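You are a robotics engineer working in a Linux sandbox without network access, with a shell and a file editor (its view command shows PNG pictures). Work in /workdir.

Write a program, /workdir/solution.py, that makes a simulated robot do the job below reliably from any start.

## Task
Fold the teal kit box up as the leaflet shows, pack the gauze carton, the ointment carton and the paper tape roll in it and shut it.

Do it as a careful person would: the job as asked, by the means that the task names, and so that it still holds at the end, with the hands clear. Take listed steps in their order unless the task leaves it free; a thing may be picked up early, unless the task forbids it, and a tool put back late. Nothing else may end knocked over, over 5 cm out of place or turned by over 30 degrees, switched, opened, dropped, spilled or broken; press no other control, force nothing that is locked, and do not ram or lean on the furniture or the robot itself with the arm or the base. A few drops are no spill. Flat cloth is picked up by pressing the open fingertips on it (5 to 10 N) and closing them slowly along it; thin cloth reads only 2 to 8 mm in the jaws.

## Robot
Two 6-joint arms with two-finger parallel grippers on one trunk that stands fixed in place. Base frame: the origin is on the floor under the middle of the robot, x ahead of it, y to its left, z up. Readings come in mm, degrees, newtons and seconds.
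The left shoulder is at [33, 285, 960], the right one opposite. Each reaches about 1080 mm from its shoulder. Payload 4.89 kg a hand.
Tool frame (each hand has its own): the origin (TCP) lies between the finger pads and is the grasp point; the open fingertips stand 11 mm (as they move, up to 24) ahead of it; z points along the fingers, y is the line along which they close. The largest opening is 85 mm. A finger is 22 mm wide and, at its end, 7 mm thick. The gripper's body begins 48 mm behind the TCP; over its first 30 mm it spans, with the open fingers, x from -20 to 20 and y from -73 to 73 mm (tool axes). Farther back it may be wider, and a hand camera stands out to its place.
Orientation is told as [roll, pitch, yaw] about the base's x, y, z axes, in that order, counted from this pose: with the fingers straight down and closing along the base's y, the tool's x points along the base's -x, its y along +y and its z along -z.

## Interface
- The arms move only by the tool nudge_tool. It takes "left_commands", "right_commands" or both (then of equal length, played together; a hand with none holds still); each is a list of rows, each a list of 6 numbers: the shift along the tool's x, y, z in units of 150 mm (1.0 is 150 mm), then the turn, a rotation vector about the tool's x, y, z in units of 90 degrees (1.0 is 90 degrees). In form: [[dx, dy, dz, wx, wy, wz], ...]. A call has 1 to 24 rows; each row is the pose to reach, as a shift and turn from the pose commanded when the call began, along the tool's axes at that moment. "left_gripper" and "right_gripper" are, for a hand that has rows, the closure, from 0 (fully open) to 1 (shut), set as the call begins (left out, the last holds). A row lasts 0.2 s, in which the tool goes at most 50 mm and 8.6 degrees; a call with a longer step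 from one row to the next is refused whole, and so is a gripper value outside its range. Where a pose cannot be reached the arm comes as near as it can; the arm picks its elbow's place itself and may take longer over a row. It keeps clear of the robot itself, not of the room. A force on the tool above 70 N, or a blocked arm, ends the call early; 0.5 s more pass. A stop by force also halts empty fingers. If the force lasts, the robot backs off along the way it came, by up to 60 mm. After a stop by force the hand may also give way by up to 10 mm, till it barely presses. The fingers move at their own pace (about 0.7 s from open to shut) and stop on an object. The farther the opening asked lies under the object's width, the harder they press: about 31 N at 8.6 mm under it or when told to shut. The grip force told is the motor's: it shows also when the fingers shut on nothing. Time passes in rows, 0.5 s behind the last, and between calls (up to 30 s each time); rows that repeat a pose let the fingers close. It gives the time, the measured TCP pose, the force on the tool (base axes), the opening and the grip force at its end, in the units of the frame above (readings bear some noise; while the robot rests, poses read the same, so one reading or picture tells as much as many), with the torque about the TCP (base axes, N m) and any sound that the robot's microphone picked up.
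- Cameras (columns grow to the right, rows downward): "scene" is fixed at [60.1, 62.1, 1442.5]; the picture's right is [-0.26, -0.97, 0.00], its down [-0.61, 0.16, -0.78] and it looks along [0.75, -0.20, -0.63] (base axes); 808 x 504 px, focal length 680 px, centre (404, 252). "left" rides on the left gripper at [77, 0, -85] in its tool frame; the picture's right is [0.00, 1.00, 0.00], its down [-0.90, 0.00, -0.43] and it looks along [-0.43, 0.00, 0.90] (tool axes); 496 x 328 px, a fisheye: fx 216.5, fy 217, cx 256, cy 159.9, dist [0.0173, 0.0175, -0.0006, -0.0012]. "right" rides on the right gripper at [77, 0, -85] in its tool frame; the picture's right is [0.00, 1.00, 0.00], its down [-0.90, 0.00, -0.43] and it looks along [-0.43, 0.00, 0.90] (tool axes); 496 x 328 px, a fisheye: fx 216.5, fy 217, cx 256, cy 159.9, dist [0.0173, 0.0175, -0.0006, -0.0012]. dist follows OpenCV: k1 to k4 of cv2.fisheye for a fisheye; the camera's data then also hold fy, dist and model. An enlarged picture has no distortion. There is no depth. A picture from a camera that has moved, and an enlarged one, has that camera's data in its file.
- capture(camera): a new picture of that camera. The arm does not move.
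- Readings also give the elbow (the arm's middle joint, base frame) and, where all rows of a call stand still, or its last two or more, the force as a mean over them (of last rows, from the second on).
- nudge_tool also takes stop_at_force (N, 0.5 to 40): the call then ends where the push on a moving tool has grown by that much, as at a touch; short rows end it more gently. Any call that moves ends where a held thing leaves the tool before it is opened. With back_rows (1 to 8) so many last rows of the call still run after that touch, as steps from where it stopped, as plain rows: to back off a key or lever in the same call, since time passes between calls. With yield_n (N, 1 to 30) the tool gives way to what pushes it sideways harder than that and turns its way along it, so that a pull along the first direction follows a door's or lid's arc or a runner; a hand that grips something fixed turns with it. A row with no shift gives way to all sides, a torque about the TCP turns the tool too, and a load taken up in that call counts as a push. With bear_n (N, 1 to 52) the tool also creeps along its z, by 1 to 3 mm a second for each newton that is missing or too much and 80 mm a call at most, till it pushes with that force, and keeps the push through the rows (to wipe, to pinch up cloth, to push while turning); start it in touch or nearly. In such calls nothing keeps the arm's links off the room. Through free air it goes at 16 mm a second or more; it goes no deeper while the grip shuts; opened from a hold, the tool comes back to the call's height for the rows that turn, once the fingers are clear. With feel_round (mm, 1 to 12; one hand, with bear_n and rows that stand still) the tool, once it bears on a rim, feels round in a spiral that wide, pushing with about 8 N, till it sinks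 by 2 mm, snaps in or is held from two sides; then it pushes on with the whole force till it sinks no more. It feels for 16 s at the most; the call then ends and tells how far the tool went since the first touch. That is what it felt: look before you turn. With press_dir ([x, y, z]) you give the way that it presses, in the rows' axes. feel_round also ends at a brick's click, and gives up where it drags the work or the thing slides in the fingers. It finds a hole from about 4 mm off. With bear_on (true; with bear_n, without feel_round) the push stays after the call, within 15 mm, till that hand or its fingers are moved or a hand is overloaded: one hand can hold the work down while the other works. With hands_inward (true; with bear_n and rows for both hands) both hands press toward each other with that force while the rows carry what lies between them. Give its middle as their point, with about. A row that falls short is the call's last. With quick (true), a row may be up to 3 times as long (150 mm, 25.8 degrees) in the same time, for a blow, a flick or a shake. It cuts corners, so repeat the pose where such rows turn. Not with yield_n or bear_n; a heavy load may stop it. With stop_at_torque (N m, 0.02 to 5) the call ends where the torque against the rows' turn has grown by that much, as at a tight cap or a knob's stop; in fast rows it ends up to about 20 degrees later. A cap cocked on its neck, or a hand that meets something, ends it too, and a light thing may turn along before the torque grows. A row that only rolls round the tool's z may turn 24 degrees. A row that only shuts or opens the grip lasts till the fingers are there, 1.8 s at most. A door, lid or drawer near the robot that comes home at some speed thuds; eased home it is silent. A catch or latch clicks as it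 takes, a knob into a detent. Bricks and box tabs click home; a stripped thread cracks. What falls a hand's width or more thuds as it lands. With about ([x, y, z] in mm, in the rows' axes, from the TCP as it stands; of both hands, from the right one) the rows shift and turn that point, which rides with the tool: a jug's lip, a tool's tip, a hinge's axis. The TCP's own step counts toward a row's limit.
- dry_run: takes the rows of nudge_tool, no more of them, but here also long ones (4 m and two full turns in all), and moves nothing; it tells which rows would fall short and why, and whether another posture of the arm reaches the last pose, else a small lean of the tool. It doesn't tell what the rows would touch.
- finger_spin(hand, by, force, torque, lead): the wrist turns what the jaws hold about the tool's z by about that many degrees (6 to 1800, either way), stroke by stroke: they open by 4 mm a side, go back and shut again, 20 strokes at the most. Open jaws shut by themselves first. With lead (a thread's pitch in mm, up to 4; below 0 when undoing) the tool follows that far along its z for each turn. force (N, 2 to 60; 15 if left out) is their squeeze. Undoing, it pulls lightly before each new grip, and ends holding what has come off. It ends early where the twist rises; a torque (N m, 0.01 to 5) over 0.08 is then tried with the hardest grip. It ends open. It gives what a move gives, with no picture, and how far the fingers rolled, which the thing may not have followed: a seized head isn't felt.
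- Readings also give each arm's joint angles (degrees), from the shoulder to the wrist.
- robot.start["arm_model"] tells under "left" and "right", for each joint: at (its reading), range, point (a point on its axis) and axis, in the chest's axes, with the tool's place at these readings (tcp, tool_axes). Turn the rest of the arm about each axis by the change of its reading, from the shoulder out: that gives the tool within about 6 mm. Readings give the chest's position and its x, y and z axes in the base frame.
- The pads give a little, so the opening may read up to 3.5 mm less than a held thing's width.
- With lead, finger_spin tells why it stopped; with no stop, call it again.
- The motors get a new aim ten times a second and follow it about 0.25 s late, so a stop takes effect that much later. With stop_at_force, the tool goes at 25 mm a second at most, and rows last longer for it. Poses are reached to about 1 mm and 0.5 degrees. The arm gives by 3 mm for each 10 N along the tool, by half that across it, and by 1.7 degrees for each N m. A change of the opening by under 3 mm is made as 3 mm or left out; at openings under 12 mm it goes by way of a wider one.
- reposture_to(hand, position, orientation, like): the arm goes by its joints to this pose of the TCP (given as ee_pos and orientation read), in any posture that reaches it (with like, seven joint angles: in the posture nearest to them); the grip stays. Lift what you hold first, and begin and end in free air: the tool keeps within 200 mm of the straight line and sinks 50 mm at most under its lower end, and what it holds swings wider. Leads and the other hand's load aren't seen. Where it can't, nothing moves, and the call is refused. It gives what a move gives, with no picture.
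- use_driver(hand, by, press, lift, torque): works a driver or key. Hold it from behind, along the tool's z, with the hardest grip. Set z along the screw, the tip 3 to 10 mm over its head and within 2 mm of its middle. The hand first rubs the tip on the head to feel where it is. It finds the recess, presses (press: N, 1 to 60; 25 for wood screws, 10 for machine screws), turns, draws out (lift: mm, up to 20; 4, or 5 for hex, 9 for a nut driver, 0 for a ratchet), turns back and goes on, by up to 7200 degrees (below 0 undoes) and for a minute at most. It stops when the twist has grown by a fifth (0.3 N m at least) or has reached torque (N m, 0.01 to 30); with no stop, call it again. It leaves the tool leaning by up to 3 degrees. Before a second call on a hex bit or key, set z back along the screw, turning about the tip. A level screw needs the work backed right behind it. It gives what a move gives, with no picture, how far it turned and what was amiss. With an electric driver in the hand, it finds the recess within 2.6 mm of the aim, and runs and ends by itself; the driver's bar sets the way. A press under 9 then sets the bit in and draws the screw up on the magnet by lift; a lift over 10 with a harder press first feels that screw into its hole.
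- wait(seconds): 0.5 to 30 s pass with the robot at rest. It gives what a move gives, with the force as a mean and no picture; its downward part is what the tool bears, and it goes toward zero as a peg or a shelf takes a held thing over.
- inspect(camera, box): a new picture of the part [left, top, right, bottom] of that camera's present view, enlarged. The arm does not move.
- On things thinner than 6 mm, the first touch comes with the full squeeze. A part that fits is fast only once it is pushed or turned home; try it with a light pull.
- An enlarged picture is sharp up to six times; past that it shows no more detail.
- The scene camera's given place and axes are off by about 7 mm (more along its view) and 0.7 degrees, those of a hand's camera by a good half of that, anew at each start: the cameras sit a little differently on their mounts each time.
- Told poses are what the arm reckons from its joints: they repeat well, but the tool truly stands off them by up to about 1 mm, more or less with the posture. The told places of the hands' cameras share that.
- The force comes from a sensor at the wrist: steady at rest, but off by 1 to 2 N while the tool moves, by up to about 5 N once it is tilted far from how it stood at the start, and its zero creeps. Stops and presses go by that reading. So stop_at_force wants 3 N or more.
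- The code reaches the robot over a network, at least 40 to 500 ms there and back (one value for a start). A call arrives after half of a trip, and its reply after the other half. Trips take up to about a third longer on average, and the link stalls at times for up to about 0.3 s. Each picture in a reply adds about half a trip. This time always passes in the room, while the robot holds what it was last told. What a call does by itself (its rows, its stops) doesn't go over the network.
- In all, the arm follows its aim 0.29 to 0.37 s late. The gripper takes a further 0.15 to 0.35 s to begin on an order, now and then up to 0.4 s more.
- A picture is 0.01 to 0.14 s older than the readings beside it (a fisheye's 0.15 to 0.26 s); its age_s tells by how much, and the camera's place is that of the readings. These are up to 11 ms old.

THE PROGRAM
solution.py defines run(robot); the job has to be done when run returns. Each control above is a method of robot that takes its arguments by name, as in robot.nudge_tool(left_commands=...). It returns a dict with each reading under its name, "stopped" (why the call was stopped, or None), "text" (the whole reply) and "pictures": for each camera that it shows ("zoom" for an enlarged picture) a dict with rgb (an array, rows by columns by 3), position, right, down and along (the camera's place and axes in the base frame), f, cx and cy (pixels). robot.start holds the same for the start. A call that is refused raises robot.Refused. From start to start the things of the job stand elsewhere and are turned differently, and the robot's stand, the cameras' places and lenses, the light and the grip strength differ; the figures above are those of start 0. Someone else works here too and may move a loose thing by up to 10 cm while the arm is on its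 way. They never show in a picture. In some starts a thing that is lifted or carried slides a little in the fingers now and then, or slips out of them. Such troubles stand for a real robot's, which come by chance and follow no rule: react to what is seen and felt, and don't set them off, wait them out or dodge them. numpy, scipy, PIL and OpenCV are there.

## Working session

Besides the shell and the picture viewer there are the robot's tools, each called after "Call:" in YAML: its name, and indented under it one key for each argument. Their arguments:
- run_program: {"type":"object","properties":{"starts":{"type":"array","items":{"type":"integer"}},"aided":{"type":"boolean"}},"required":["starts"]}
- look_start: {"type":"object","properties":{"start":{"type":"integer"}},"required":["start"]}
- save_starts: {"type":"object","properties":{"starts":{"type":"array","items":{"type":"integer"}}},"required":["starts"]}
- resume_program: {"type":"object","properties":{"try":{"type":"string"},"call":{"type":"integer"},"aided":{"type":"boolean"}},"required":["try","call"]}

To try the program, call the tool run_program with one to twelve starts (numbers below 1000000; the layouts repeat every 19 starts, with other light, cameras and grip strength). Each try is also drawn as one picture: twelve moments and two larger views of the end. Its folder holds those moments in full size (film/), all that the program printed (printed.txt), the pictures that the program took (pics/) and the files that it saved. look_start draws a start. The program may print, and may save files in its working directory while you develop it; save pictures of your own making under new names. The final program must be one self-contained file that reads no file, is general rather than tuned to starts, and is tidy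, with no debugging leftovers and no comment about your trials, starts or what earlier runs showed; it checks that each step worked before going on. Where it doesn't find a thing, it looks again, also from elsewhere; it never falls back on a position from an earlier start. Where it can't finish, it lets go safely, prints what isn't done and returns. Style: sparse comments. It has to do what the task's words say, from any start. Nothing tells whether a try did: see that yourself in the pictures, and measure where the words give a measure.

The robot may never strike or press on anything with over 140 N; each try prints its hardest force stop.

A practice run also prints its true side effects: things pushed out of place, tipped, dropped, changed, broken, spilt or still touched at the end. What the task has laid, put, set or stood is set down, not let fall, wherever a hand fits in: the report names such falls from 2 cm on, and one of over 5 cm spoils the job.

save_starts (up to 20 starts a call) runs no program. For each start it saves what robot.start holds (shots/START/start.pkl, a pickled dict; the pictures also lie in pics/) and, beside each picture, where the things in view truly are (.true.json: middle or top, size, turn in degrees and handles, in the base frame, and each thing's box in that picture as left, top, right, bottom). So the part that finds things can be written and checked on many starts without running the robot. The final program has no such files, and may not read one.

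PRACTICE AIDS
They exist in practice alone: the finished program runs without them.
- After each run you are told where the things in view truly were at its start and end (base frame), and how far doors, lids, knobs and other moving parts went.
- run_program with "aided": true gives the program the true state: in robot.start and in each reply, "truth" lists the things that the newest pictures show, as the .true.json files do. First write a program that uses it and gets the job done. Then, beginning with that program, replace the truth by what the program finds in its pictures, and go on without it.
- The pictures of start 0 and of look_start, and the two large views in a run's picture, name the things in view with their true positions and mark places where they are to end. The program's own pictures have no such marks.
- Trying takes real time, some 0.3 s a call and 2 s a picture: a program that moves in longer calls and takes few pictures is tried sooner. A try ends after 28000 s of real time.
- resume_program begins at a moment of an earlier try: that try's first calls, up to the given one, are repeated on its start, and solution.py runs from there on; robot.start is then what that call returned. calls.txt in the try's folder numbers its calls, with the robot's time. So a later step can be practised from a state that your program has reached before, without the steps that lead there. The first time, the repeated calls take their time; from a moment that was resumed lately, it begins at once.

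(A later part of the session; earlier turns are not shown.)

View /tmp/ends.png

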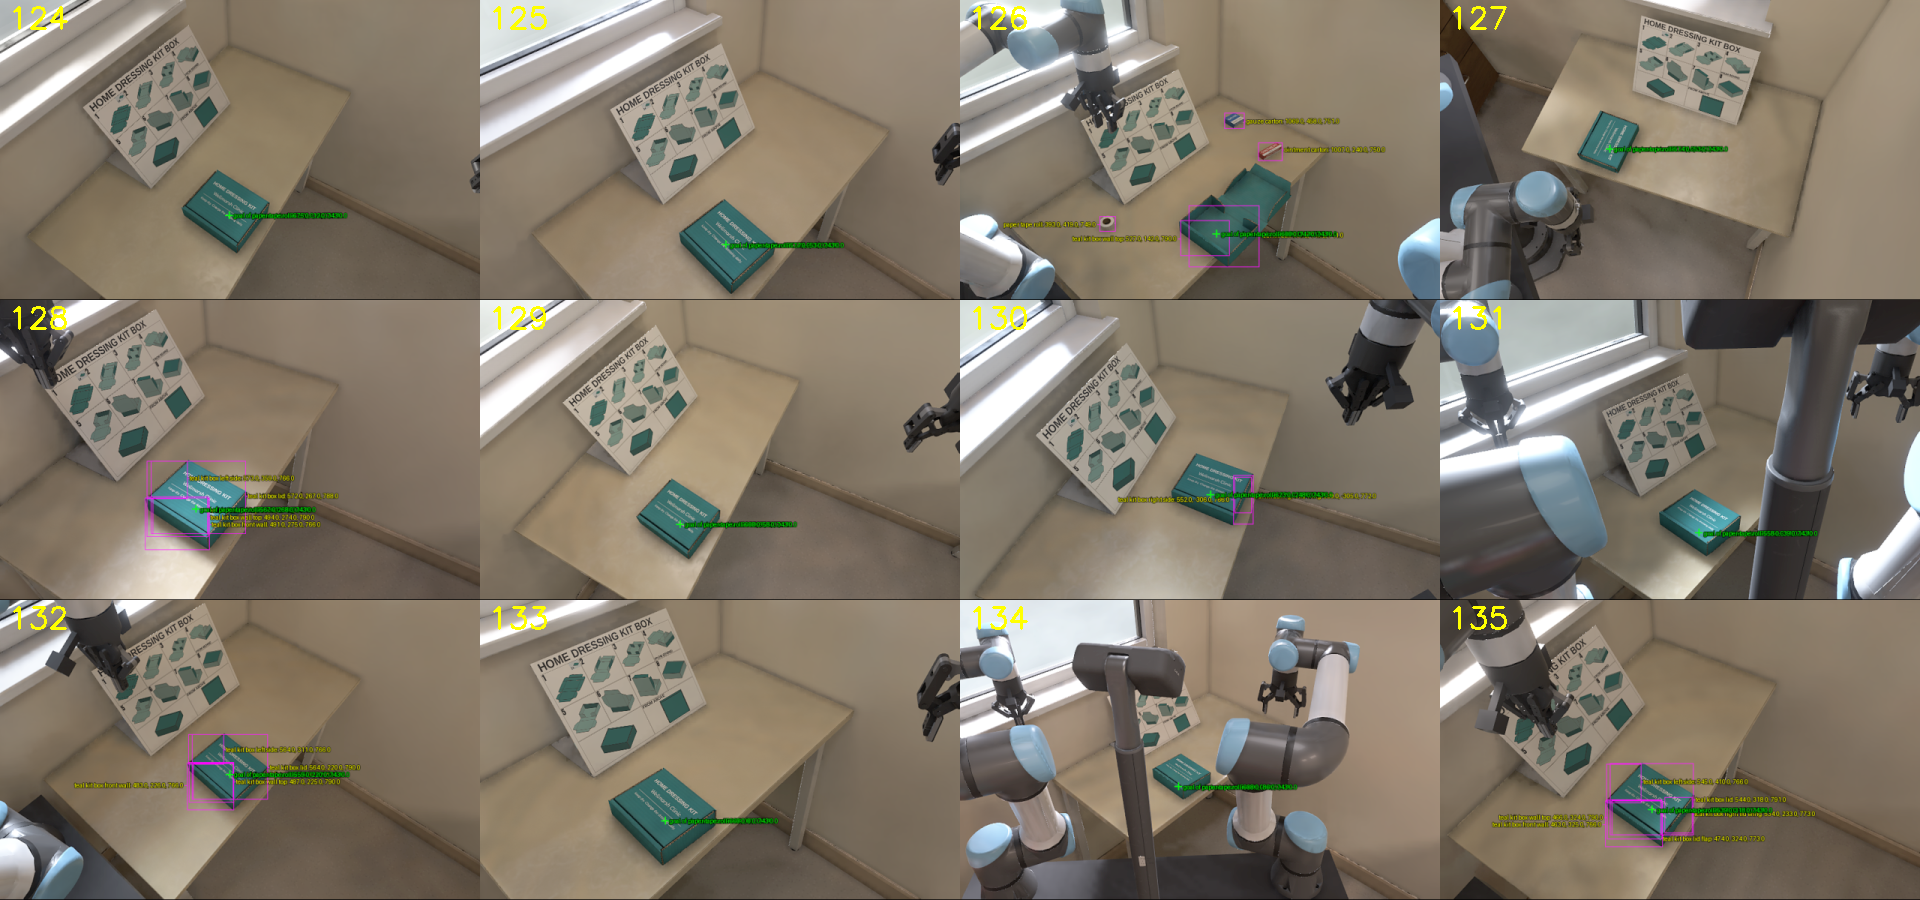

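View /workdir/runs/084_start126/film.png

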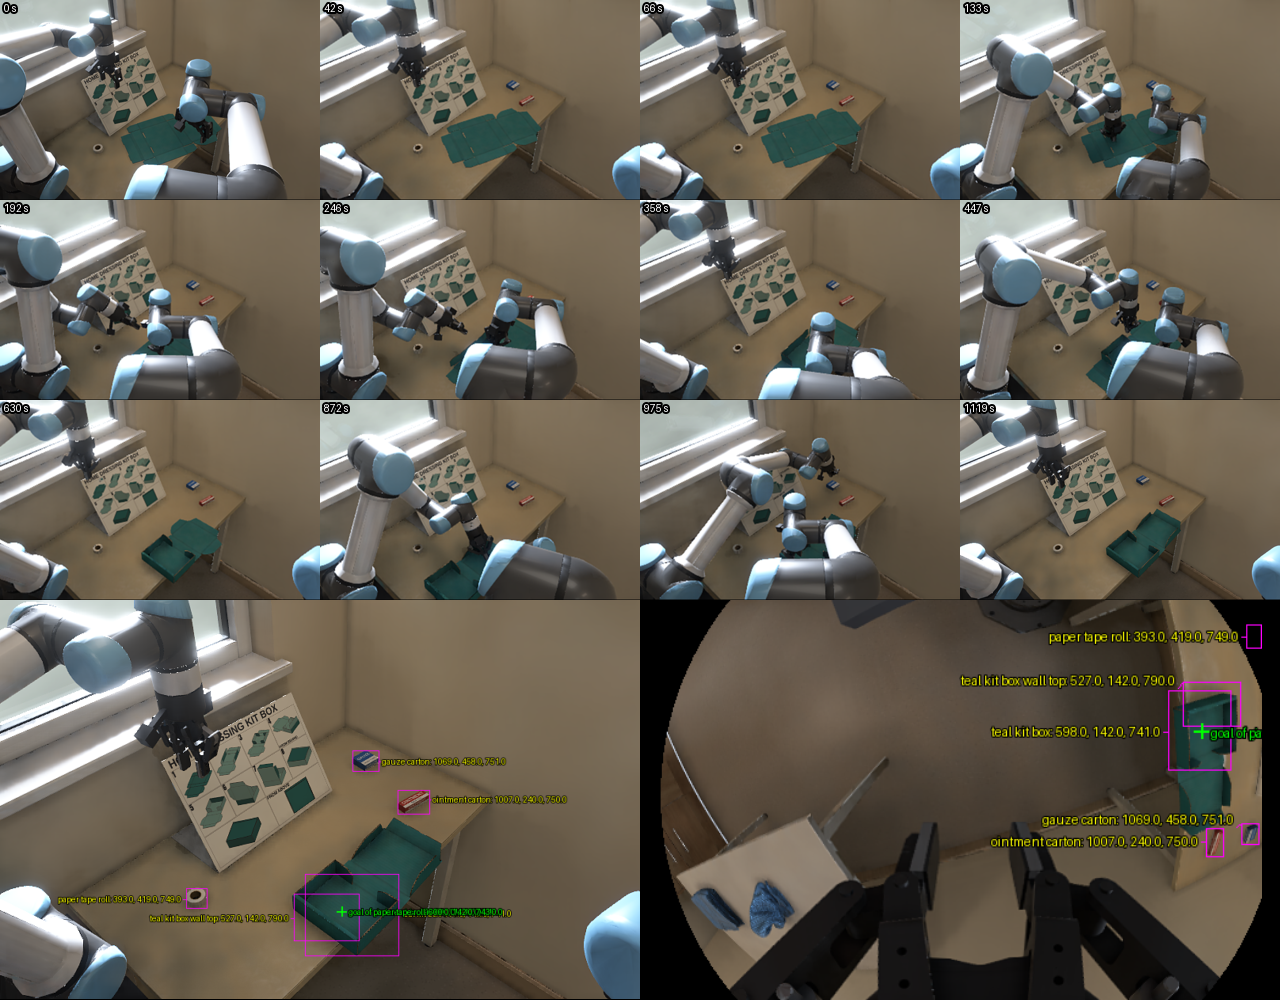

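```bash
cd /workdir && cat sol/d_hooks.py; cat mk.py; sed -n 405,470p runs/084_start126/calls.txt | awk '{printf "%s:%s:%s ", $1,$2,substr($4,1,3)}'
```

```text
# ---- dev hooks
import pickle,time,traceback
np.set_printoptions(suppress=True,precision=1,linewidth=200)
TRUTH={}; RIG=[]; SHOWGRIP=False; LOG=open('log.txt','w',buffering=1)
def log(*a): print(*a,file=LOG)
def GAP(d):
    A=[Posture(h,frame(Rotation.from_euler('xyz',d[h+'_orientation'],degrees=True).as_matrix()@DOWN,d[h+'_ee_pos']),min(85,d[h+'_grip_width'])) for h in HANDS]
    G=np.linalg.norm(A[0].balls[:,None]-A[1].balls,axis=-1)-A[0].radii[:,None]-A[1].radii; i,k=np.unravel_index(G.argmin(),G.shape)
    return f'gap {G.min():.0f} {i-A[0].gripper},{k-A[1].gripper} own {A[0].own_room():.0f} {A[1].own_room():.0f}'
class Spy:
    def __init__(s,r): s.r=r; s.n=0; s.start=r.start; s.take(r.start); s.Refused=r.Refused
    def take(s,d):
        t=d.get('truth') or []
        if isinstance(t,dict): t=t.get('things',t)
        for x in t: TRUTH[x['name']]=x
        return d
    def __getattr__(s,name):
        def call(**k):
            s.n+=1; d=s.take(getattr(s.r,name)(**k))
            if d.get('stopped') and 'as was asked' not in d['stopped']: log('  STOP',s.n,d['stopped'][:70])
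            for l in d['text'].splitlines():
                if l.startswith('heard'): log('  ',s.n,l[:50])
                if 'out of reach' in l: log('  REACH',s.n,l[:200],GAP(d))
            if name=='nudge_tool':
                for h in HANDS:
                    if h+'_gripper' in k and RIG and SHOWGRIP: log('   grip',s.n,h[0],round(85*(1-k[h+'_gripper']),1),d[h+'_grip_width'],d[h+'_grip_force'])
                F=[np.linalg.norm(d[h+'_force']) for h in HANDS]
                if max(F)>32: log('   force',s.n,np.array(d['left_force']),np.array(d['right_force']))
            return d
        return call
def true_angles(box):
    near,far=('right','left') if np.linalg.det(box.T)>0 else ('left','right')
    key={'front':'front wall','top':'wall top','inner':'inner wall','back':'back wall','lid':'lid'}
    out={}
    for n in NAMES[1:]:
        k=key.get(n,n.replace('near',near).replace('far',far).replace('wing','lid wing'))
        t=TRUTH.get('teal kit box '+k) if n!='flap' else next((v for m,v in TRUTH.items() if 'flap' in m),None)
        if t and 'now' in t: out[n]=t['now']
    return out
def short(n): return ''.join(w[0] for w in n.split()) if ' ' in n else n
def _report(self,box,spread,hinges,found,total,attempt):
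    t=TRUTH.get('teal kit box'); A=true_angles(box) if t else {}
    e=f"err {box.T[:2,3]-t['centre'][:2]} {wrap(heading(box.T[:3,1])-90-t['yaw']):.1f}" if t else ''
    L=np.linalg.inv(self.table)@box.T
    log(f' {self.rig.robot.n} see{attempt or ""} {L[0,3]:.0f},{L[1,3]:.0f},{wrap(heading(L[:3,0])):.1f}',e,f'{found/max(total,1):.2f}/{total} sd{spread.max():.1f}',
        *[f"{short(h)}={box.angles[h]:.0f}"+(f"({A[h]:.0f})" if h in A else '') for h in box.angles if h in hinges or (abs(A.get(h,box.angles[h])-box.angles[h])>5)])
Bench.report=_report
Job.note_trouble=lambda self,e: log(' TROUBLE',self.rig.robot.n,type(e).__name__,str(e)[:70],'in',*[f.name for f in traceback.extract_tb(e.__traceback__) if f.name!='g'][-4:])
def _ri(self,name):
    P=self.items[name]; t=TRUTH.get(name); L=np.linalg.inv(self.box.T)@P
    log(f' {self.rig.robot.n} {name[:5]} box {L[0,3]:.0f},{L[1,3]:.0f},{L[2,3]:.0f},{wrap(heading(L[:3,0]),180):.0f} t{np.degrees(np.arccos(min(1,P[2,2]))):.0f}',f"err {apply(P,SIZES[name][2]/2*Z)[:2]-t['centre'][:2]} {wrap(heading(P[:3,0])-t['yaw'],90):.0f} z{t['centre'][2]:.0f} t{t.get('tilt',0)}" if t else '')
Bench.report_item=_ri
_pics=Bench.pictures; _better=Bench.better_pictures
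def _dumping(f):
    def g(self,points):
        V=f(self,points)
        if DUMP: pickle.dump(([dict(v.__dict__,rgb=v.rgb.round().astype(np.uint8),pixels=None) for v in V],self.box.T,self.box.angles,dict(TRUTH)),open(f'v{self.rig.robot.n:03d}.pkl','wb'))
        return V
    return g
Bench.pictures=_dumping(_pics); Bench.better_pictures=_dumping(_better); DUMP=True
_plan=Bench.plan
def _planned(self,*a,**k):
    P=_plan(self,*a,**k); log('   plan',*[f'{h[0]}{[round(float(v)) for v in c]}'.replace(' ','') for h,_,c in P]); return P
Bench.plan=_planned
_ps=Job.plan_shift
def _pls(self,*a,**k):
    P=_ps(self,*a,**k)
    if P is None: return P
    log('   plan',P[1][0],'turn',P[0].turn,'lean',P[0].lean,*[[round(float(v)) for v in c[1]] for c in P[2:]]); return P
Job.plan_shift=_pls
_st=Job.plan_stations
def _pst(self):
    inv=np.linalg.inv(self.table)
    log('room: edge',self.table[:3,3],round(heading(self.table[:3,1]),1),'ends',np.round(self.ends),'leaflet',apply(inv,self.leaflet[:3,3]).round(),'box',apply(inv,self.box.T[:3,3]).round(),{n[0]:apply(inv,P[:3,3])[:2].round().tolist() for n,P in self.seen().items()})
    for n in self.seen(): _ri(self,n)
    _st(self); log('stations',*[f'{short(n)}:{self.along(self.stations[n]):.0f}' for n in STEPS],'d',self.direction(self.box.T))
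Job.plan_stations=_pst
STATES={}
def dump(j): return dict(T=j.box.T,angles=j.box.angles,table=j.table,ends=j.ends,leaflet=j.leaflet,items=j.items,errors=j.rig.errors,bends=j.bends,stations=j.stations,coming=j.coming,opening=j.rig.opening,target=j.rig.target)
def plain(v): return {k:plain(x) for k,x in v.items()} if isinstance(v,dict) else np.round(v,5).tolist() if v is not None else None
def restore(j,d):
    j.box=Box(np.array(d['T']),d['angles']); j.table=np.array(d['table']); j.ends=d['ends']; j.leaflet=np.array(d['leaflet'])
    j.items={k:None if v is None else np.array(v) for k,v in d['items'].items()}; j.bends.update({k:v for k,v in d['bends'].items() if k in j.bends}); j.rig.opening.update(d['opening'])
    j.stations={k:np.array(T) for k,T in d['stations'].items()}; j.coming=[np.array(T) for T in d['coming']]
    for k,v in d['errors'].items(): j.rig.errors[k][:]=v
def traced(cls,name):
    f=getattr(cls,name)
    def g(self,*a,**k):
        STATES[self.rig.robot.n]=plain(dump(self)) if self.table is not None else None
        pickle.dump(STATES,open('states.pkl','wb'))
        log(f'#{self.rig.robot.n} {name}',*[x if isinstance(x,str) else round(x) for x in a if isinstance(x,(str,int,float))])
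        return f(self,*a,**k)
    setattr(cls,name,g)
for _n in ('plan_stations','drag','fold','lay_lid_flat','roll_over','carry','shut','shift_item','draw_near','draw_free','change_station','push_in','let_go'):
    if hasattr(Job,_n): traced(Job,_n)
_settle=Rig.settle
def _settled(self,hands):
    for h in hands:
        d,a=gap(self.pose(h),self.aim[h])
        if d>4 or a>2: log('   SHORT',self.robot.n,h,round(d),round(a),'q',np.array(self.reading[h+'_joint angles']),'want',joints(h,self.target[h]))
    _settle(self,hands)
Rig.settle=_settled
_check=Rig.check_grip
def _checked(self,h):
    log('   holds',self.robot.n,round(self.opening[h],1),self.width(h),self.squeeze(h)); return _check(self,h)
Rig.check_grip=_checked
_run=run
def run(robot):
    r=Spy(robot); r.n+=FIRST
    try:
        if not CODE: _run(r)
        else:
            j=Job(r)
            if STATE: restore(j,STATE)
            try: exec(CODE,globals()|{'j':j,'robot':r})
            finally: STATES[r.n]=j.box and plain(dump(j)); pickle.dump(STATES,open('states.pkl','wb'))
    except Exception: print(traceback.format_exc()[-400:]); log(traceback.format_exc()); robot.capture(camera='scene')
    t=TRUTH.get('teal kit box')
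    if t: log('#',r.n,'end',{short(k):round(v) for k,v in true_angles(Box(np.eye(4))).items()})
def watch(j,keys,points=None):
    """dev: after every move, log true angles, tool poses and forces in box axes"""
    rig=j.rig; mv=rig.move; T=j.box.T; L=np.linalg.inv(T)
    def g(paths,*a,**k):
        try: return mv(paths,*a,**k)
        finally:
            rig.look('scene',apply(T,grid((-95,95),(-130,0),(0,90)) if points is None else points)); A=true_angles(j.box); tb=TRUTH['teal kit box']
            log(' w',rig.robot.n,*[f'{short(k)}{A.get(k,-99):.0f}' for k in keys],*[f"{h[0]}{apply(L@rig.pose(h),(0,0,tip_lead(rig.width(h)))).round().astype(int).tolist()}F{(rig.force(h)@T[:3,:3]).round().astype(int).tolist()}w{rig.width(h):.0f}/{rig.reading[h+'_grip_force']:.0f}".replace(' ','') for h in (paths or HANDS)],'box',apply(L,tb['centre'])[:2].round(),round(wrap(tb['yaw']+90-heading(T[:3,1]))))
    rig.move=g
import sys,glob,pickle
# mk.py ["stmt;;stmt" [RUN CALL]]  -> solution.py with dev hooks
s=''.join(open(p).read() for p in sorted(glob.glob('sol/p[1-8]*.py')))+open('sol/d_hooks.py').read()
s+=f"\nCODE={(sys.argv[1].replace(';;',chr(10)) if len(sys.argv)>1 else '')!r}\n"
if len(sys.argv)>2:
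    S=pickle.load(open(sorted(glob.glob(f'runs/{sys.argv[2]}*/states.pkl'))[0],'rb')); s+=f'STATE={S[int(sys.argv[3])]!r}\nFIRST={sys.argv[3]}\n'
else: s+='STATE=None\nFIRST=0\n'
open('solution.py','w').write(s)
405:950.2:nud 406:952.9:nud 407:954.6:nud 408:954.7:ins 409:954.8:ins 410:955.0:ins 411:957.5:nud 412:959.8:nud 413:965.1:nud 414:967.1:nud 415:969.4:nud 416:969.5:ins 417:969.7:ins 418:969.9:ins 419:975.4:nud 420:980.3:nud 421:982.0:nud 422:982.0:ins 423:982.2:ins 424:982.4:ins 425:985.2:nud 426:987.0:nud 427:989.3:nud 428:989.4:ins 429:989.5:ins 430:995.3:nud 431:996.2:nud 432:996.3:cap 433:1001.8:nud 434:1007.3:nud 435:1008.4:nud 436:1008.5:cap 437:1013.3:nud 438:1013.4:cap 439:1017.9:ins 440:1018.1:ins 441:1018.2:ins 442:1020.5:nud 443:1024.0:nud 444:1024.1:ins 445:1024.2:ins 446:1024.4:ins 447:1026.9:nud 448:1029.2:nud 449:1031.7:nud 450:1033.8:nud 451:1036.1:nud 452:1036.2:ins 453:1036.3:ins 454:1036.5:ins 455:1037.5:ins 456:1037.7:ins 457:1037.8:ins 458:1043.9:nud 459:1046.4:nud 460:1046.5:ins 461:1046.7:ins 462:1046.8:ins 463:1049.3:nud 464:1051.8:nud 465:1054.3:nud 466:1056.6:nud 467:1058.7:nud 468:1058.8:ins 469:1058.9:ins 470:1059.1:ins 
```

```bash
cd /workdir && cat sol/p2_arm.py; cat sol/p6_ways.py
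```

```text
# ---------------------------------------------------------------- the arms

ARM_BASE = np.array([60.0, 420.0, 960.0])
MIRROR = {'left': np.array([1.0, 1, 1]), 'right': np.array([1.0, -1, 1])}
UPPER, FORE, OFFSET, LINK, TOOL = 425.0, 392.0, 134.0, 100.0, 242.0
JOINT_LOW = np.array([-100.0, -90, 5, -60, 15, -172])
JOINT_HIGH = np.array([80.0, 108, 160, 268, 144, 172])
WIDEST = 85.0


def dot(a, b):
    return np.einsum('...i,...i', a, b)


def joints(hand, T):
    """Joint angles for tool poses, elbow up; the elbow's angle is negative beyond reach."""
    x, z = T[..., :3, 0] * MIRROR[hand], T[..., :3, 2] * MIRROR[hand]
    wrist = T[..., :3, 3] * MIRROR[hand] - TOOL * z - ARM_BASE
    pan = np.arctan2(wrist[..., 1], wrist[..., 0]) + np.arcsin(
        OFFSET / np.maximum(OFFSET, np.hypot(wrist[..., 0], wrist[..., 1])))
    out = np.stack([np.cos(pan), np.sin(pan), 0 * pan], -1)
    across = np.cross(Z, out)
    link = unit(np.cross(z, across))
    tip = wrist - LINK * link
    r, h = dot(tip, out), tip[..., 2]
    cos = (r * r + h * h - UPPER ** 2 - FORE ** 2) / (2 * UPPER * FORE)
    elbow = np.arccos(np.clip(cos, -1, 1))
    shoulder = np.arctan2(r, h) - np.arctan2(FORE * np.sin(elbow), UPPER + FORE * np.cos(elbow))
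    pitch = np.arctan2(-link[..., 2], dot(link, out))
    return np.degrees(np.stack([
        -pan, shoulder, elbow - np.maximum(cos - 1, 0), shoulder + elbow - pitch,
        np.arccos(np.clip(-dot(z, across), -1, 1)), np.arctan2(dot(x, np.cross(z, link)), -dot(x, link))], -1))


ARM_RADII = np.array([78.0] * 2 + [66.0] * 2 + [52.0] * 4 + [64.0] * 3 + [46.0] * 5 + [46.0] * 8)
SHYNESS = np.r_[[22] * 5, 10, 20, 52, 32, [0] * 7, 26, 0, [2] * 6]  # the robot keeps the other arm so much farther off
FIXED, UPPER_ARM, FOREARM = 2, 11, 17  # this many of the arm's balls reach to its shoulder, elbow and wrist
# Balls that cover the robot's head and its mast, which hide part of the room from the scene camera.
MAST = np.array([(-47, y, 1547, 51) for y in range(-58, 59, 29)] + [(-90, 0, z, 33) for z in range(820, 1540, 35)])
TRUNK = [block(np.eye(4), (-300, -900, 0), (168, 900, 815)), block(np.eye(4), (-300, -900, 0), (100, 900, 1600))]


def chain(hand, q):
    """Tool poses for joint angles, and the middles of balls that cover the arm."""
    pan, shoulder, elbow, bend, tilt, spin = np.moveaxis(np.radians(q)[..., None], -2, 0)
    out = np.cos(pan) * X - np.sin(pan) * Y
    across = np.cross(Z, out)
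    upper = UPPER * (np.sin(shoulder) * out + np.cos(shoulder) * Z)
    fore = FORE * (np.sin(shoulder + elbow) * out + np.cos(shoulder + elbow) * Z)
    link = np.cos(shoulder + elbow - bend) * out - np.sin(shoulder + elbow - bend) * Z
    z = -across * np.cos(tilt) - np.cross(link, across) * np.sin(tilt)
    x = np.cross(z, link) * np.sin(spin) - link * np.cos(spin)
    end = upper + fore
    wrist = end - OFFSET * across + LINK * link
    balls = ([0 * out + h * Z for h in (-120, 0)] + [-d * across for d in (70, 145)]
             + [t * upper - 138 * across for t in (0.2, 0.4, 0.6, 0.8)] + [upper - d * across for d in (140, 70, 0)]
             + [upper + t * fore - 7 * across for t in (0.2, 0.36, 0.52, 0.68, 0.84)]
             + [end - d * across for d in (-10, 55)] + [wrist - d * link for d in (115, 55)]
             + [wrist + d * z for d in (-15, 25, 65, 105)])
    x, z = x * MIRROR[hand], z * MIRROR[hand]
    T = np.zeros(x.shape[:-1] + (4, 4))
    T[..., :3, :] = np.stack([x, np.cross(z, x), z, (wrist + ARM_BASE) * MIRROR[hand] + TOOL * z], -1)
    T[..., 3, 3] = 1
    return T, (np.stack(balls, -2) + ARM_BASE) * MIRROR[hand]


def tip_lead(opening):
    """How far the fingertips stand ahead of the TCP."""
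    return 24 - 13 * (opening / WIDEST) ** 2


PADS = 12  # this many of the gripper's balls cover the finger pads


def gripper_balls(opening):
    g, t = opening / 2, tip_lead(opening)
    pads = [(x, s * (g + y), t - z, r) for s in (-1, 1) for x in (-6, 6)
            for y, z, r in ((3, 5, 5), (3.5, 17, 5.5), (7, 31, 6.5))]
    links = [(x, s * y, z, 11) for s in (-1, 1) for x in (-9, 9)
             for y, z in ((g + 14, t - 50), (0.6 * g + 38, -46), (0.3 * g + 52, -64), (0.2 * g + 38, -82))]
    body = [(0, 0, -62 + (opening < 20) * 20, 20), (0, 0, -105, 42), (77, 0, -89, 24), (-50, 0, -105, 27)]
    return np.array(pads + links + body, float)


def carried(poses, balls):
    """The middles of balls that ride with the tool."""
    return np.einsum('...ij,kj->...ki', poses[..., :3, :3], balls[:, :3]) + poses[..., None, :3, 3]


def clearance(middles, radii, blocks):
    """How far balls stay from obstacles."""
    least = np.full(middles.shape[:-2], 500.0)
    for T, half in blocks:
        out = np.abs((middles - T[:3, 3]) @ T[:3, :3]) - half
        beyond = np.maximum(out, 0)
        least = np.minimum(least, (np.sqrt(dot(beyond, beyond)) + np.minimum(out.max(-1), 0) - radii).min(-1))
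    return least


def ball_gaps(a, ra, b, rb):
    square = dot(a, a)[..., :, None] + dot(b, b)[..., None, :] - 2 * a @ np.swapaxes(b, -1, -2)
    return (np.sqrt(np.maximum(square, 0)) - ra[:, None] - rb).min((-1, -2))


class Posture:
    """One arm along a path: the balls that cover it, gripper first."""

    def __init__(self, hand, poses, opening, load=()):
        grip = np.array([*gripper_balls(opening), *load])
        self.balls = np.concatenate([carried(poses, grip), chain(hand, joints(hand, poses))[1]], -2)
        self.radii = np.r_[grip[:, 3], ARM_RADII]
        self.shy_radii = np.r_[grip[:, 3], ARM_RADII + SHYNESS]
        self.gripper = len(grip)

    def own_room(self):
        """Clearance of hand and wrist from the rest of the arm and from the trunk."""
        def part(*spans):
            which = np.r_[spans]
            return self.balls[..., which, :], self.radii[which]

        first = self.gripper
        hand, wrist = slice(PADS, first), slice(first + FOREARM - 1, len(self.radii))
        return np.min([ball_gaps(*part(hand, slice(-6, 0)), *part(slice(first, first + UPPER_ARM))),
                       ball_gaps(*part(hand), *part(slice(first + UPPER_ARM, first + FOREARM))) + 10,
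                       2 * (ball_gaps(*part(wrist), *part(first)) - 46),
                       2 * clearance(*part(slice(0, first), wrist), TRUNK)], 0)

    def room(self, blocks, first=0):
        """Clearance from obstacles, of the moving balls from the given one on."""
        moving = np.r_[first:self.gripper, self.gripper + FIXED:len(self.radii)]
        return clearance(self.balls[..., moving, :], self.radii[moving], blocks)
# ---------------------------------------------------------------- choosing among ways to do a move

NEVER = 1e3


def strain(room, comfort):
    return np.where(room < 0, NEVER, 10 * np.clip(1 - room / comfort, 0, 1) ** 2)


class Ways:
    """Ways for one hand to do a move. Make turns a choice into the stages of a path, in the work's axes;
    the last entry of a choice is its cost. The gripper keeps off the blocks; its pads may meet the touched.
    In so many last poses, the work rides along."""

    def __init__(self, make, choices, blocks=(), touched=(), opening=0.0, load=(), riding=0):
        self.make, self.opening, self.load, self.blocks = make, opening, load, list(blocks)
        paths = np.array([np.concatenate(make(*choice[:-1])) for choice in choices])
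        grip = np.array([*gripper_balls(opening), *load])
        balls = carried(paths[:, :paths.shape[1] - riding], grip)
        costs = (np.array([choice[-1] for choice in choices], float)
                 + strain(clearance(balls, grip[:, 3], blocks).min(1), 6) / 2
                 + strain(clearance(balls[..., PADS:, :], grip[PADS:, 3], touched).min(1), 10) / 2)
        good = np.flatnonzero(costs < NEVER / 2)
        self.choices, self.costs = [choices[k][:-1] for k in good], costs[good]
        ends = np.cumsum([len(stage) for stage in make(*choices[0][:-1])]) - 1
        self.paths = paths[good][:, np.union1d(ends, np.linspace(0, ends[-1], 7).round().astype(int))]

    def shun(self, choices):
        self.costs = self.costs + [4 * choices.count(choice) for choice in self.choices]

    def rated(self, hand, T, walls, keep):
        """The best of them for this hand: their costs, their choices, and the arm's balls on the way."""
        poses = in_room(T, self.paths)
        q = joints(hand, poses)
        slack = np.minimum(q - JOINT_LOW, JOINT_HIGH - q).min((1, 2), initial=NEVER)
        costs = self.costs + strain(slack, 20) + NEVER * (np.abs(np.diff(q[..., 5])) > 150).any(1)
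        tall = [b for b in moved_blocks(T, self.blocks) if b[0][2, 3] > T[2, 3] + 70]
        left, good = [k for k in np.argsort(costs) if costs[k] < NEVER], []
        while left and len(good) < keep / 2:
            batch, left = left[:keep], left[keep:]
            arm = Posture(hand, poses[batch], self.opening, self.load)
            costs[batch] += (strain(arm.own_room().min(1), 40) + strain(arm.room(walls).min(1), 25)
                             + strain(arm.room(tall, arm.gripper).min(1), 25))
            good += [k for k in batch if costs[k] < NEVER]
        good.sort(key=costs.__getitem__)
        arm = Posture(hand, poses[good], self.opening, self.load)
        return costs[good], [self.choices[k] for k in good], arm.balls[:, :, PADS - 2:], arm.shy_radii[PADS - 2:]


def choose(T, walls, worker, helper=None, hands=HANDS, keep=80):
    """The cost of the easiest way to do a move, the working hand, and the choices for it and the helping hand."""
    best = (NEVER, None, None, None)
    for hand in hands:
        costs, choices, balls, radii = worker.rated(hand, T, walls, keep)
        if not choices or costs[0] >= best[0]:
            continue
        if helper is None:
            idle = Posture(OTHER[hand], rest_pose(OTHER[hand], walls), WIDEST)
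            other_costs, other_choices = np.zeros(1), [None]
            others, other_radii = idle.balls[None, None], idle.shy_radii + 12
        else:
            other_costs, other_choices, others, other_radii = helper.rated(OTHER[hand], T, walls, 3 * keep)
        for cost, choice, arm in zip(costs, choices, balls):
            count = np.searchsorted(other_costs, best[0] - cost - 0.3)
            if count == 0:
                break
            gaps = np.full(count, 500.0)
            for pose in arm:
                near = np.flatnonzero(gaps > 0)
                gaps[near] = np.minimum(gaps[near], ball_gaps(pose, radii, others[near], other_radii).min(1))
            totals = cost + other_costs[:count] + strain(gaps - 4, 30)
            if totals.min() < best[0]:
                best = (totals.min(), hand, choice, other_choices[totals.argmin()])
    return best


# ---------------------------------------------------------------- the moves, in box axes

EDGE = 46.0  # where the table's edge runs under the box
TABLE_TOP = [block(np.eye(4), (-600, -900, -30), (EDGE, 900, 0))]
GROUND = block(np.eye(4), (-600, -900, -60), (600, 900, 0))
WALL_TOP = 50.8
PRELOAD = 5.0  # a finger that is sent this far into the card presses with about 15 N
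FINGER = grid((-11, 11), (-7, 7), np.arange(-30, 0.1))  # the edges of the shut fingers, from the middle of their tip
SPINS = range(0, 360, 30)


def tilt(spin, lean_x=0.0, lean_y=0.0):
    """Fingers down, the camera to -x at spin 0; the wrist leans toward +x and +y."""
    return rot([-lean_y, lean_x, 0]) @ rot(spin * Z) @ DOWN


def tool(point, R, anchor=(0, 0, 24)):
    return frame(R, np.asarray(point, float) - R @ anchor)


def standing(point, R):
    """Shut fingers that stand on a level face at this point."""
    return tool(np.asarray(point, float) - (FINGER @ R[2]).min() * Z, R)


def touching(name, angles, R, spot):
    """Shut fingers that touch a panel's outer face, their tip behind this spot of it."""
    F = panel_frame(name, angles)
    points = FINGER @ R.T @ F[:3, :3]
    reach = points[PANELS[name].holds(points + spot), 2].max()
    return tool(apply(F, spot - (SKIN + reach) * Z), R)


def raised(pose, height):
    return frame(pose[:3, :3], [*pose[:2, 3], height])


def swept(angles, name, last):
    """All panels as obstacles, one of them on its way to this angle."""
    still = [n for n in NAMES if n not in family(name)]
    moving = [b for a in span(angles[name], last, 30) for b in card(angles | {name: a}, family(name))]
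    return card(angles, still) + moving


def beside(angles, name):
    """The table and the panels that stay still while this one is folded."""
    return TABLE_TOP + card(angles, [n for n in NAMES if n not in family(name) + [PANELS[name].parent]])


def leans(most, step=10):
    steps = np.arange(-most, most + 1, step)
    return [(x, y) for x in steps for y in steps if np.hypot(x, y) <= most + 1]


def press_ways(spots, blocks, most=30, strokes=(np.eye(4),)):
    """A shut finger comes down on one of the spots (x, y, z, cost), and may drag the card by these motions.
    Stages: above, touching, dragging."""
    def make(x, y, z, spin, lean_x, lean_y):
        pose = standing((x, y, z), tilt(spin, lean_x, lean_y))
        return [raised(pose, 115)], [pose], [stroke @ pose for stroke in strokes]

    choices = [(x, y, z, spin, *lean, cost + np.hypot(*lean) / 20)
               for x, y, z, cost in spots for spin in SPINS for lean in leans(most, most / 2)]
    return Ways(make, choices, higher_than(spots[0][2] + 6, blocks), TABLE_TOP, riding=len(strokes))


def look_ways(target, distance, most=30):
    """The hand's camera gets the target into the clear part of its picture."""
    focus = np.array([77, 0, -85]) + distance * unit(np.array([-0.1, 0, 1]))

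    def make(spin, lean_x, lean_y):
        return [[tool(target, tilt(spin, lean_x, lean_y), focus)]]

    return Ways(make, [(spin, *lean, np.hypot(*lean) / 20) for spin in SPINS for lean in leans(most, most / 2)])


def on_card(*spots):
    return [(x, y, 2 * SKIN, cost) for x, y, cost in spots]


def flip_ways(angles, name, bend, y):
    """A finger takes a side or a wing from below and folds it over. Stages: above, in, up, back, out."""
    panel = PANELS[name]
    out = panel.out
    flat = angles[name] < 45
    first = angles[name] - 18 if not flat else -12 if out[0] > 0 else np.degrees(np.arcsin(29 / panel.length))
    spot = panel.corners[0] * X + (panel.length - 12) * out + y * Y

    def make(spin, lean, sideways):
        def at(angle):
            R = rot(out[0] * (lean - np.interp(angle, (75, 165), (0, 25))) * Y) @ tilt(spin, 0, sideways)
            return touching(name, angles | {name: angle}, R, spot)

        start, back = at(first), [at(a) for a in span(bend - 10, 55, 20)]
        outside = shifted(start, (38 if flat else 8) * out)
        return ([raised(outside, 115)], [outside], [start], [at(a) for a in span(first, bend, 12)[1:]], back,
                [raised(back[-1], 115)])

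    usual = 45 if out[0] > 0 else 35
    choices = [(spin, lean, sideways, abs(wrap(spin, 180)) / 25 + abs(lean - usual) / 5 + abs(sideways) / 20)
               for spin in SPINS for lean in (usual - 8, usual, usual + 8) for sideways in (-30, -15, 0, 15, 30)]
    return Ways(make, choices, beside(angles, name))


def seesaw_ways(angles, name, bend, y):
    """Both open fingertips rock the blank over the table's edge, so that its far side rises.
    Stages: above, down on the card, tilted, flat again, out."""
    pivot, anchor = EDGE * X, (0, 0, tip_lead(WIDEST))

    def make(spin, sideways):
        R = tilt(spin, 0, sideways)
        corner = 11 * np.sin(np.radians(abs(sideways)))

        def rocked(angle, depth):
            on = tool((EDGE - 13, y, 2 * SKIN + corner), R, anchor)
            return shifted(frame(rot(angle * Y), pivot) @ frame(p=-pivot) @ on, -depth * Z)

        return ([rocked(0, -90)], [rocked(0, -25), rocked(0, 3)],
                [rocked(7, 3), rocked(14, 3)], [rocked(7, 4), rocked(-2, 8)], [rocked(0, -20), rocked(0, -100)])

    choices = [(spin, sideways, abs(sideways) / 8) for spin in (90, 270) for sideways in (-20, -10, 0, 10, 20)]
    tall = [b for b in swept(angles, name, bend) if b[0][2, 3] > 8]
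    return Ways(make, choices, tall, opening=WIDEST)


def ear_ways(angles, name, bend):
    """An upright finger sweeps an ear round into the tray. That tilts the side outward, so on its way out
    the finger presses the ear down. Stages as for a side."""
    panel = PANELS[name]
    x, y = np.sign(panel.corners[0, :2])

    def make(spin, lean_x, lean_y):
        R = tilt(spin, lean_x, lean_y)

        def at(angle):
            return touching(name, angles | {name: angle}, R, np.array([102 * x, 108 * y, 0]))

        first = angles[name] - 25
        start, back = at(first), [at(a) for a in span(bend - 10, 60, 20)]
        on_top = tool((62 * x, 68.5 * y, 45.5 + 9 * abs(R[0, 2])), R)
        return ([raised(start, 115)], [start], [start], [at(a) for a in span(first, bend, 15)[1:]], back,
                [raised(back[-1], 95), raised(on_top, 95), shifted(on_top, 8 * Z), *[on_top] * 4, raised(on_top, 115)])

    choices = [(spin, *lean, np.hypot(*lean) / 12) for spin in SPINS for lean in leans(20)]
    return Ways(make, choices, beside(angles, name), card(angles, [panel.parent]))


def lift_ways(angles, name, bend):
    """A finger that lies nearly level lifts a wall or the flap by its overhanging end. Stages as for a side."""
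    panel = PANELS[name]
    spot = np.array([64, 284, 0]) if name == 'flap' else np.array([76, 74 * panel.out[1], 0]) + 26 * panel.out

    def make(spin, lean, sideways):
        def at(angle):
            return touching(name, angles | {name: angle}, rot(sideways * Z) @ tilt(spin, lean), spot)

        start, back = at(min(angles[name], 60) - 16), [at(a) for a in span(bend - 10, 10, 20)]
        outside, off = shifted(start, 60 * X), shifted(back[-1], 70 * X)
        return ([raised(outside, 115)], [outside], [start], [at(a) for a in span(angles[name] - 10, bend, 12)], back,
                [off, raised(off, 115)])

    beside_wing, spins = name == 'back', range(0, 360, 90 if name == 'front' else 180)
    choices = [(spin, lean, turn, (spin != 180) + abs(lean - 64) / 5 + abs(turn) / 8)
               for spin in spins for lean in (52, 60, 68, 76) for turn in (-24, -12, 0, 12, 24)
               if not beside_wing or (lean >= 60 and turn <= 0)]
    return Ways(make, choices, beside(angles, name))


def lower_ways(angles):
    """A finger lays the raised lid flat again. Stages: above, down."""
    def make(spin, lean_x, lean_y):
        way = [standing(apply(panel_frame('lid', {'back': a}), (0, 220, SKIN)), tilt(spin, lean_x, lean_y))
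               for a in np.linspace(angles['back'] + angles['lid'] + 15, 0, 8)]
        return [shifted(way[0], 40 * Z)], way

    choices = [(spin, *lean, np.hypot(*lean) / 20) for spin in SPINS for lean in leans(30, 15) if lean[1] <= 0]
    return Ways(make, choices, card(angles, ['near side', 'far side']))


def top_ways(angles):
    """A shut finger pushes the front wall up and bends its upper part over the ears. Stages as for a side."""
    front, top, inner = (angles[name] for name in family('front'))
    states = [(a, top, inner) for a in np.linspace(front - 14, 90, 6)]
    states += [(90, a, a / 8) for a in range(12, 97, 12) if a > top] + [(90, 97, 25)]

    def make(spin, lean_x, lean_y):
        def at(state):
            spot = np.interp(sum(state), (45, 90), (-152, -161)) * Y
            return touching('inner', dict(zip(family('front'), state)), tilt(spin, lean_x, lean_y), spot)

        start, back = at(states[0]), [at(state) for state in ((90, 80, 10), (75, 60, 10), (45, 50, 5))]
        outside = shifted(start, -35 * Y)
        return [raised(outside, 115)], [outside], [start], [at(s) for s in states[1:]], back, [raised(back[-1], 115)]

    choices = [(spin, lean_x, lean_y, abs(lean_x) / 8 + abs(lean_y + 20) / 10)
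               for spin in SPINS for lean_x in (-20, -10, 0, 10, 20) for lean_y in (-30, -20, -10)]
    return Ways(make, choices, beside(angles, 'front'))


ROLL_OPENING = 40.0
# Opening, y and height while the inner wall goes down. A fingertip that has to slide down a slope would curl.
# The pinch rises with the wall as its tabs ride over the base, and then draws them down into their slots.
ROLL_ARC = ((40, -57.5, 42), (40, -58.5, 39), (36, -60.5, 33), (31, -63, 27), (27, -64.5, 19), (27, -64, 6),
            (18, -67.5, 9.5), (0, -70.5, 12), (0, -72, 13), (0, -70.5, 4))


def roll_ways(angles):
    """The half open gripper takes the bent wall between its fingers. One sets it upright and backs it, the other
    brings the inner wall down. Stages: above, upright, down, out."""
    def make(spin, lean_x):
        def at(y, z, lean=0.0, off=0):
            return tool((0, y, z + 11 * np.sin(np.radians(abs(lean_x)))), rot(lean * X) @ tilt(spin, lean_x),
                        (0, off if spin == 0 else -off, tip_lead(ROLL_OPENING)))

        upright = [PANELS['front'].bent(a - 90) @ at(-77, 42, np.clip(a - 42, 0, 24), -ROLL_OPENING / 2)
                   for a in np.linspace(min(angles['front'], 60), 90, 6)]
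        outside = shifted(upright[0], -40 * upright[0][:3, 2])
        down = [at(y, z) for _, y, z in ROLL_ARC]
        return [raised(outside, 130)], [outside, *upright], down, [at(-69, 7), at(-69, 90)]

    choices = [(spin, lean, abs(lean) / 4) for spin in (0, 180) for lean in (-20, -10, 0, 10, 20)]
    return Ways(make, choices, beside(angles, 'front'), opening=ROLL_OPENING)


FRONT_FINGER = grid((-11, 11), (0,), np.arange(-30, 0.1, 2))
FRONT_FINGER = np.vstack([FRONT_FINGER + d * Y for d in (-3.5, 3.5)])


def shut_ways(angles):
    """From the near side, one finger of the open gripper swings the lid over, while the other comes to lie
    behind the back wall and keeps it upright. Stages: above, in, up, over, flap in, down, home, out."""
    def make(spin, lean, turn):
        side = 1 if spin == 180 else -1
        tip = np.array([0, 46 * side, tip_lead(WIDEST)])

        def at(wall, lid, x, roll, behind=None):
            R = rot(-roll * X) @ rot(turn * Z) @ tilt(spin, lean)
            F = panel_frame('lid', {'back': wall, 'lid': lid})
            pusher, backer = ((FRONT_FINGER - d * tip * Y) @ R.T + x * X for d in (0, 2))
            point = apply(F, [x, 122, -SKIN - (pusher[pusher[:, 0] < 88.6] @ F[:3, 2]).max()])
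            along = 80
            if behind is not None:
                along = (75.4 + behind - backer[backer[:, 0] < 92, 1].min() - point[1]) / F[1, 1]
            return tool(point + along * F[:3, 1], R, tip)

        def rising(total):
            x, roll = np.interp(total, (20, 70), (74, 70)), np.interp(total, (0, 90), (20, 45))
            return at(0.62 * total, 0.38 * total, x, roll)

        def lowering(lid, behind=0):
            return at(90, lid, 70, min(45, 105 - lid), behind)

        start = at(-3, 0, 74, 20)
        outside = shifted(start, 60 * X)
        return ([raised(outside, 115)], [outside, start], [rising(t) for t in range(0, 121, 8)],
                [rising(128), rising(136), lowering(52, 4), lowering(56, 1), lowering(62)],
                [lowering(a) for a in (61, 60, 66, 72, 78)], [lowering(a) for a in range(80, 93, 2)],
                [shifted(lowering(92), 70 * Z)])

    choices = [(spin, lean, turn, (spin == 0) + abs(lean - 60) / 2 + abs(turn) / 2)
               for spin in (0, 180) for lean in (55, 60, 65) for turn in (0,)]
    return Ways(make, choices, TABLE_TOP + card(angles, ['near side']), opening=WIDEST)


def guide_ways(angles):
    """A shut finger holds the tray by the top of its front wall and guides the flap in behind it.
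    Stages: above, holding, leaning back, upright again, out."""
    def make(x, spin, lean_x):
        def at(lean, y=-63, up=0):
            R = rot(lean * X) @ tilt(spin, lean_x)
            height = WALL_TOP + (75.4 + y) * np.tan(np.radians(lean)) + 7 * np.sin(np.radians(abs(lean_x)))
            return tool((x, y, height + up), R, (-11, 0, 24))

        return ([at(5, up=60)], [at(5)], [at(15), at(30), at(40)], [at(20), at(5)], [at(5, -72, 6), at(5, -110, 60)])

    choices = [(x, 90, lean, abs(x) / 10 + abs(lean) / 3) for x in (-20, 0) for lean in (-20, -10, 0, 10)]
    raised_lid = [b for total in (90, 104)
                  for b in card(angles | {'back': 0.62 * total, 'lid': 0.38 * total}, family('lid'))]
    return Ways(make, choices, raised_lid)


def carry_ways(motions):
    """The gripper takes the tray by its front wall and slides it by these motions. Stages: above, down, along."""
    def make(spin, lean):
        pose = standing((0, -70.5, 15), tilt(spin, lean))
        return [raised(pose, 115)], [pose], [motion @ pose for motion in motions]

    return Ways(make, [(spin, lean, abs(lean) / 6) for spin in (0, 180) for lean in (-30, -15, 0, 15, 30)], opening=35)


def push_ways(distance):
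    """A finger pushes the shut box onto the table. Stages: above, down, along, off."""
    def make(spin, lean):
        R = tilt(spin, lean)
        pose = shifted(standing((93, 0, 14), R), -(FINGER @ R[0]).min() * X)
        outside = shifted(pose, 15 * X)
        return [raised(outside, 115)], [outside], [shifted(pose, -distance * X)], [shifted(outside, -distance * X)]

    return Ways(make, [(spin, lean, abs(lean - 10) / 10) for spin in (0, 90, 180, 270) for lean in (5, 15, 30)])


def pull_ways(name, shift):
    """A finger reaches out along x for an item's top and drags it by this shift; the farther it gets, the less
    the item tips. Stages: above, touching, along."""
    _, width, height = SIZES[name]

    def make(share, spin, lean_x, lean_y):
        pose = standing((share * width, 0, height), tilt(spin, lean_x, lean_y))
        return [shifted(pose, 70 * Z - 50 * X)], [pose], [shifted(pose, shift)]

    choices = [(share, spin, x, y, np.hypot(x, y) / 20 + 100 * (0.3 - share) ** 2)
               for share in (0.3, 0.15, 0, -0.15, -0.3) for spin in SPINS
               for x in (0, -15, -30, -45, -60, -70) for y in (-15, 0, 15)]
    return Ways(make, choices, [GROUND])


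class Grasp:
    """How an item is held: across its width or its length, the fingers leaning about the line they close along."""

    def __init__(self, name, turn, lean):
        length, width, self.height = SIZES[name]
        self.name, self.turn, self.lean = name, turn, lean
        self.width = length if turn else width
        lead = tip_lead(self.width)
        sin, cos = np.sin(np.radians(abs(lean))), np.cos(np.radians(lean))
        self.tool = tool((0, 0, 3 + 7 * cos + 11 * sin), tilt(0, lean), (0, 0, lead - 7))
        balls = item_balls(name)
        self.load = np.c_[apply(np.linalg.inv(frame(rot(turn * Z)) @ self.tool), balls[:, :3]), balls[:, 3]]

    def ways(self, places, blocks, opening, load=()):
        """To the item at one of the places (x, y, z, yaw, cost), in the item's own axes.
        Stages: a pose that has it in view, down, up."""
        def make(x, y, z, yaw):
            pose = frame(rot((yaw + self.turn) * Z), (x, y, z)) @ self.tool
            above = shifted(pose, (75 - z) * Z)
            return ([above if len(load) else shifted(pose, 35 * Z - 70 * pose[:3, 2])],
                    [shifted(pose, 40 * Z), shifted(pose, 20 * Z), pose], [above])

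        return Ways(make, places, blocks, opening=opening, load=load)

    def taking(self, blocks, narrow):
        """The jaws must not shut on a wall. They turn a carton that lies askew between them, which takes room."""
        opening, balls = self.width + 14 if narrow else WIDEST if self.name != TAPE else 75.0, item_balls(self.name)
        pads = np.vstack([gripper_balls(width)[:PADS] for width in span(self.width, opening, 12)])

        def cost(yaw, half):
            if clearance(carried(frame(rot((yaw + half + self.turn) * Z)) @ self.tool, pads), pads[:, 3], blocks) < 0:
                return NEVER
            cramped = clearance(apply(frame(rot(yaw * Z)), balls[:, :3]), balls[:, 3], blocks) < 3
            return 0 if self.name == TAPE or yaw == 0 else abs(yaw) / 3 * (1 + 2 * cramped)

        askew = {GAUZE: (0, -12, 12), OINTMENT: (0, -15, 15, -30, 30, -42, 42), TAPE: range(0, 180, 20)}[self.name]
        askew = askew[:3] if narrow and self.name != TAPE else askew
        return self.ways([(0, 0, 0, yaw + half, cost(yaw, half)) for yaw in askew for half in (0, 180)],
                         blocks, opening)

    def putting(self, places, blocks):
        return self.ways(places, blocks, self.width + 8, self.load)


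def grasps(name):
    return [Grasp(name, turn, lean) for lean in (0, -15, 15, -30, 30, -42, 42, -52, 52)
            for turn in ((0, 90) if name == GAUZE else (0,))]
```

```bash
cd /workdir && cat > probe.py <<'EOF'
def run(robot):
    s=robot.start
    print({k:s[k] for k in s if 'ee_pos' in k or 'orient' in k or 'force' in k or 'width' in k or 'joint' in k or k=='stopped'})
    for c in ('scene','left','right'):
        r=robot.capture(camera=c)
        t=r.get('truth') or []
        if isinstance(t,dict): t=t.get('things',t)
        print(c,[(x['name'],x['centre'],x['yaw']) for x in t if 'teal' not in x['name']])
EOF
cp probe.py solution.py
```

```text
(no output)
```

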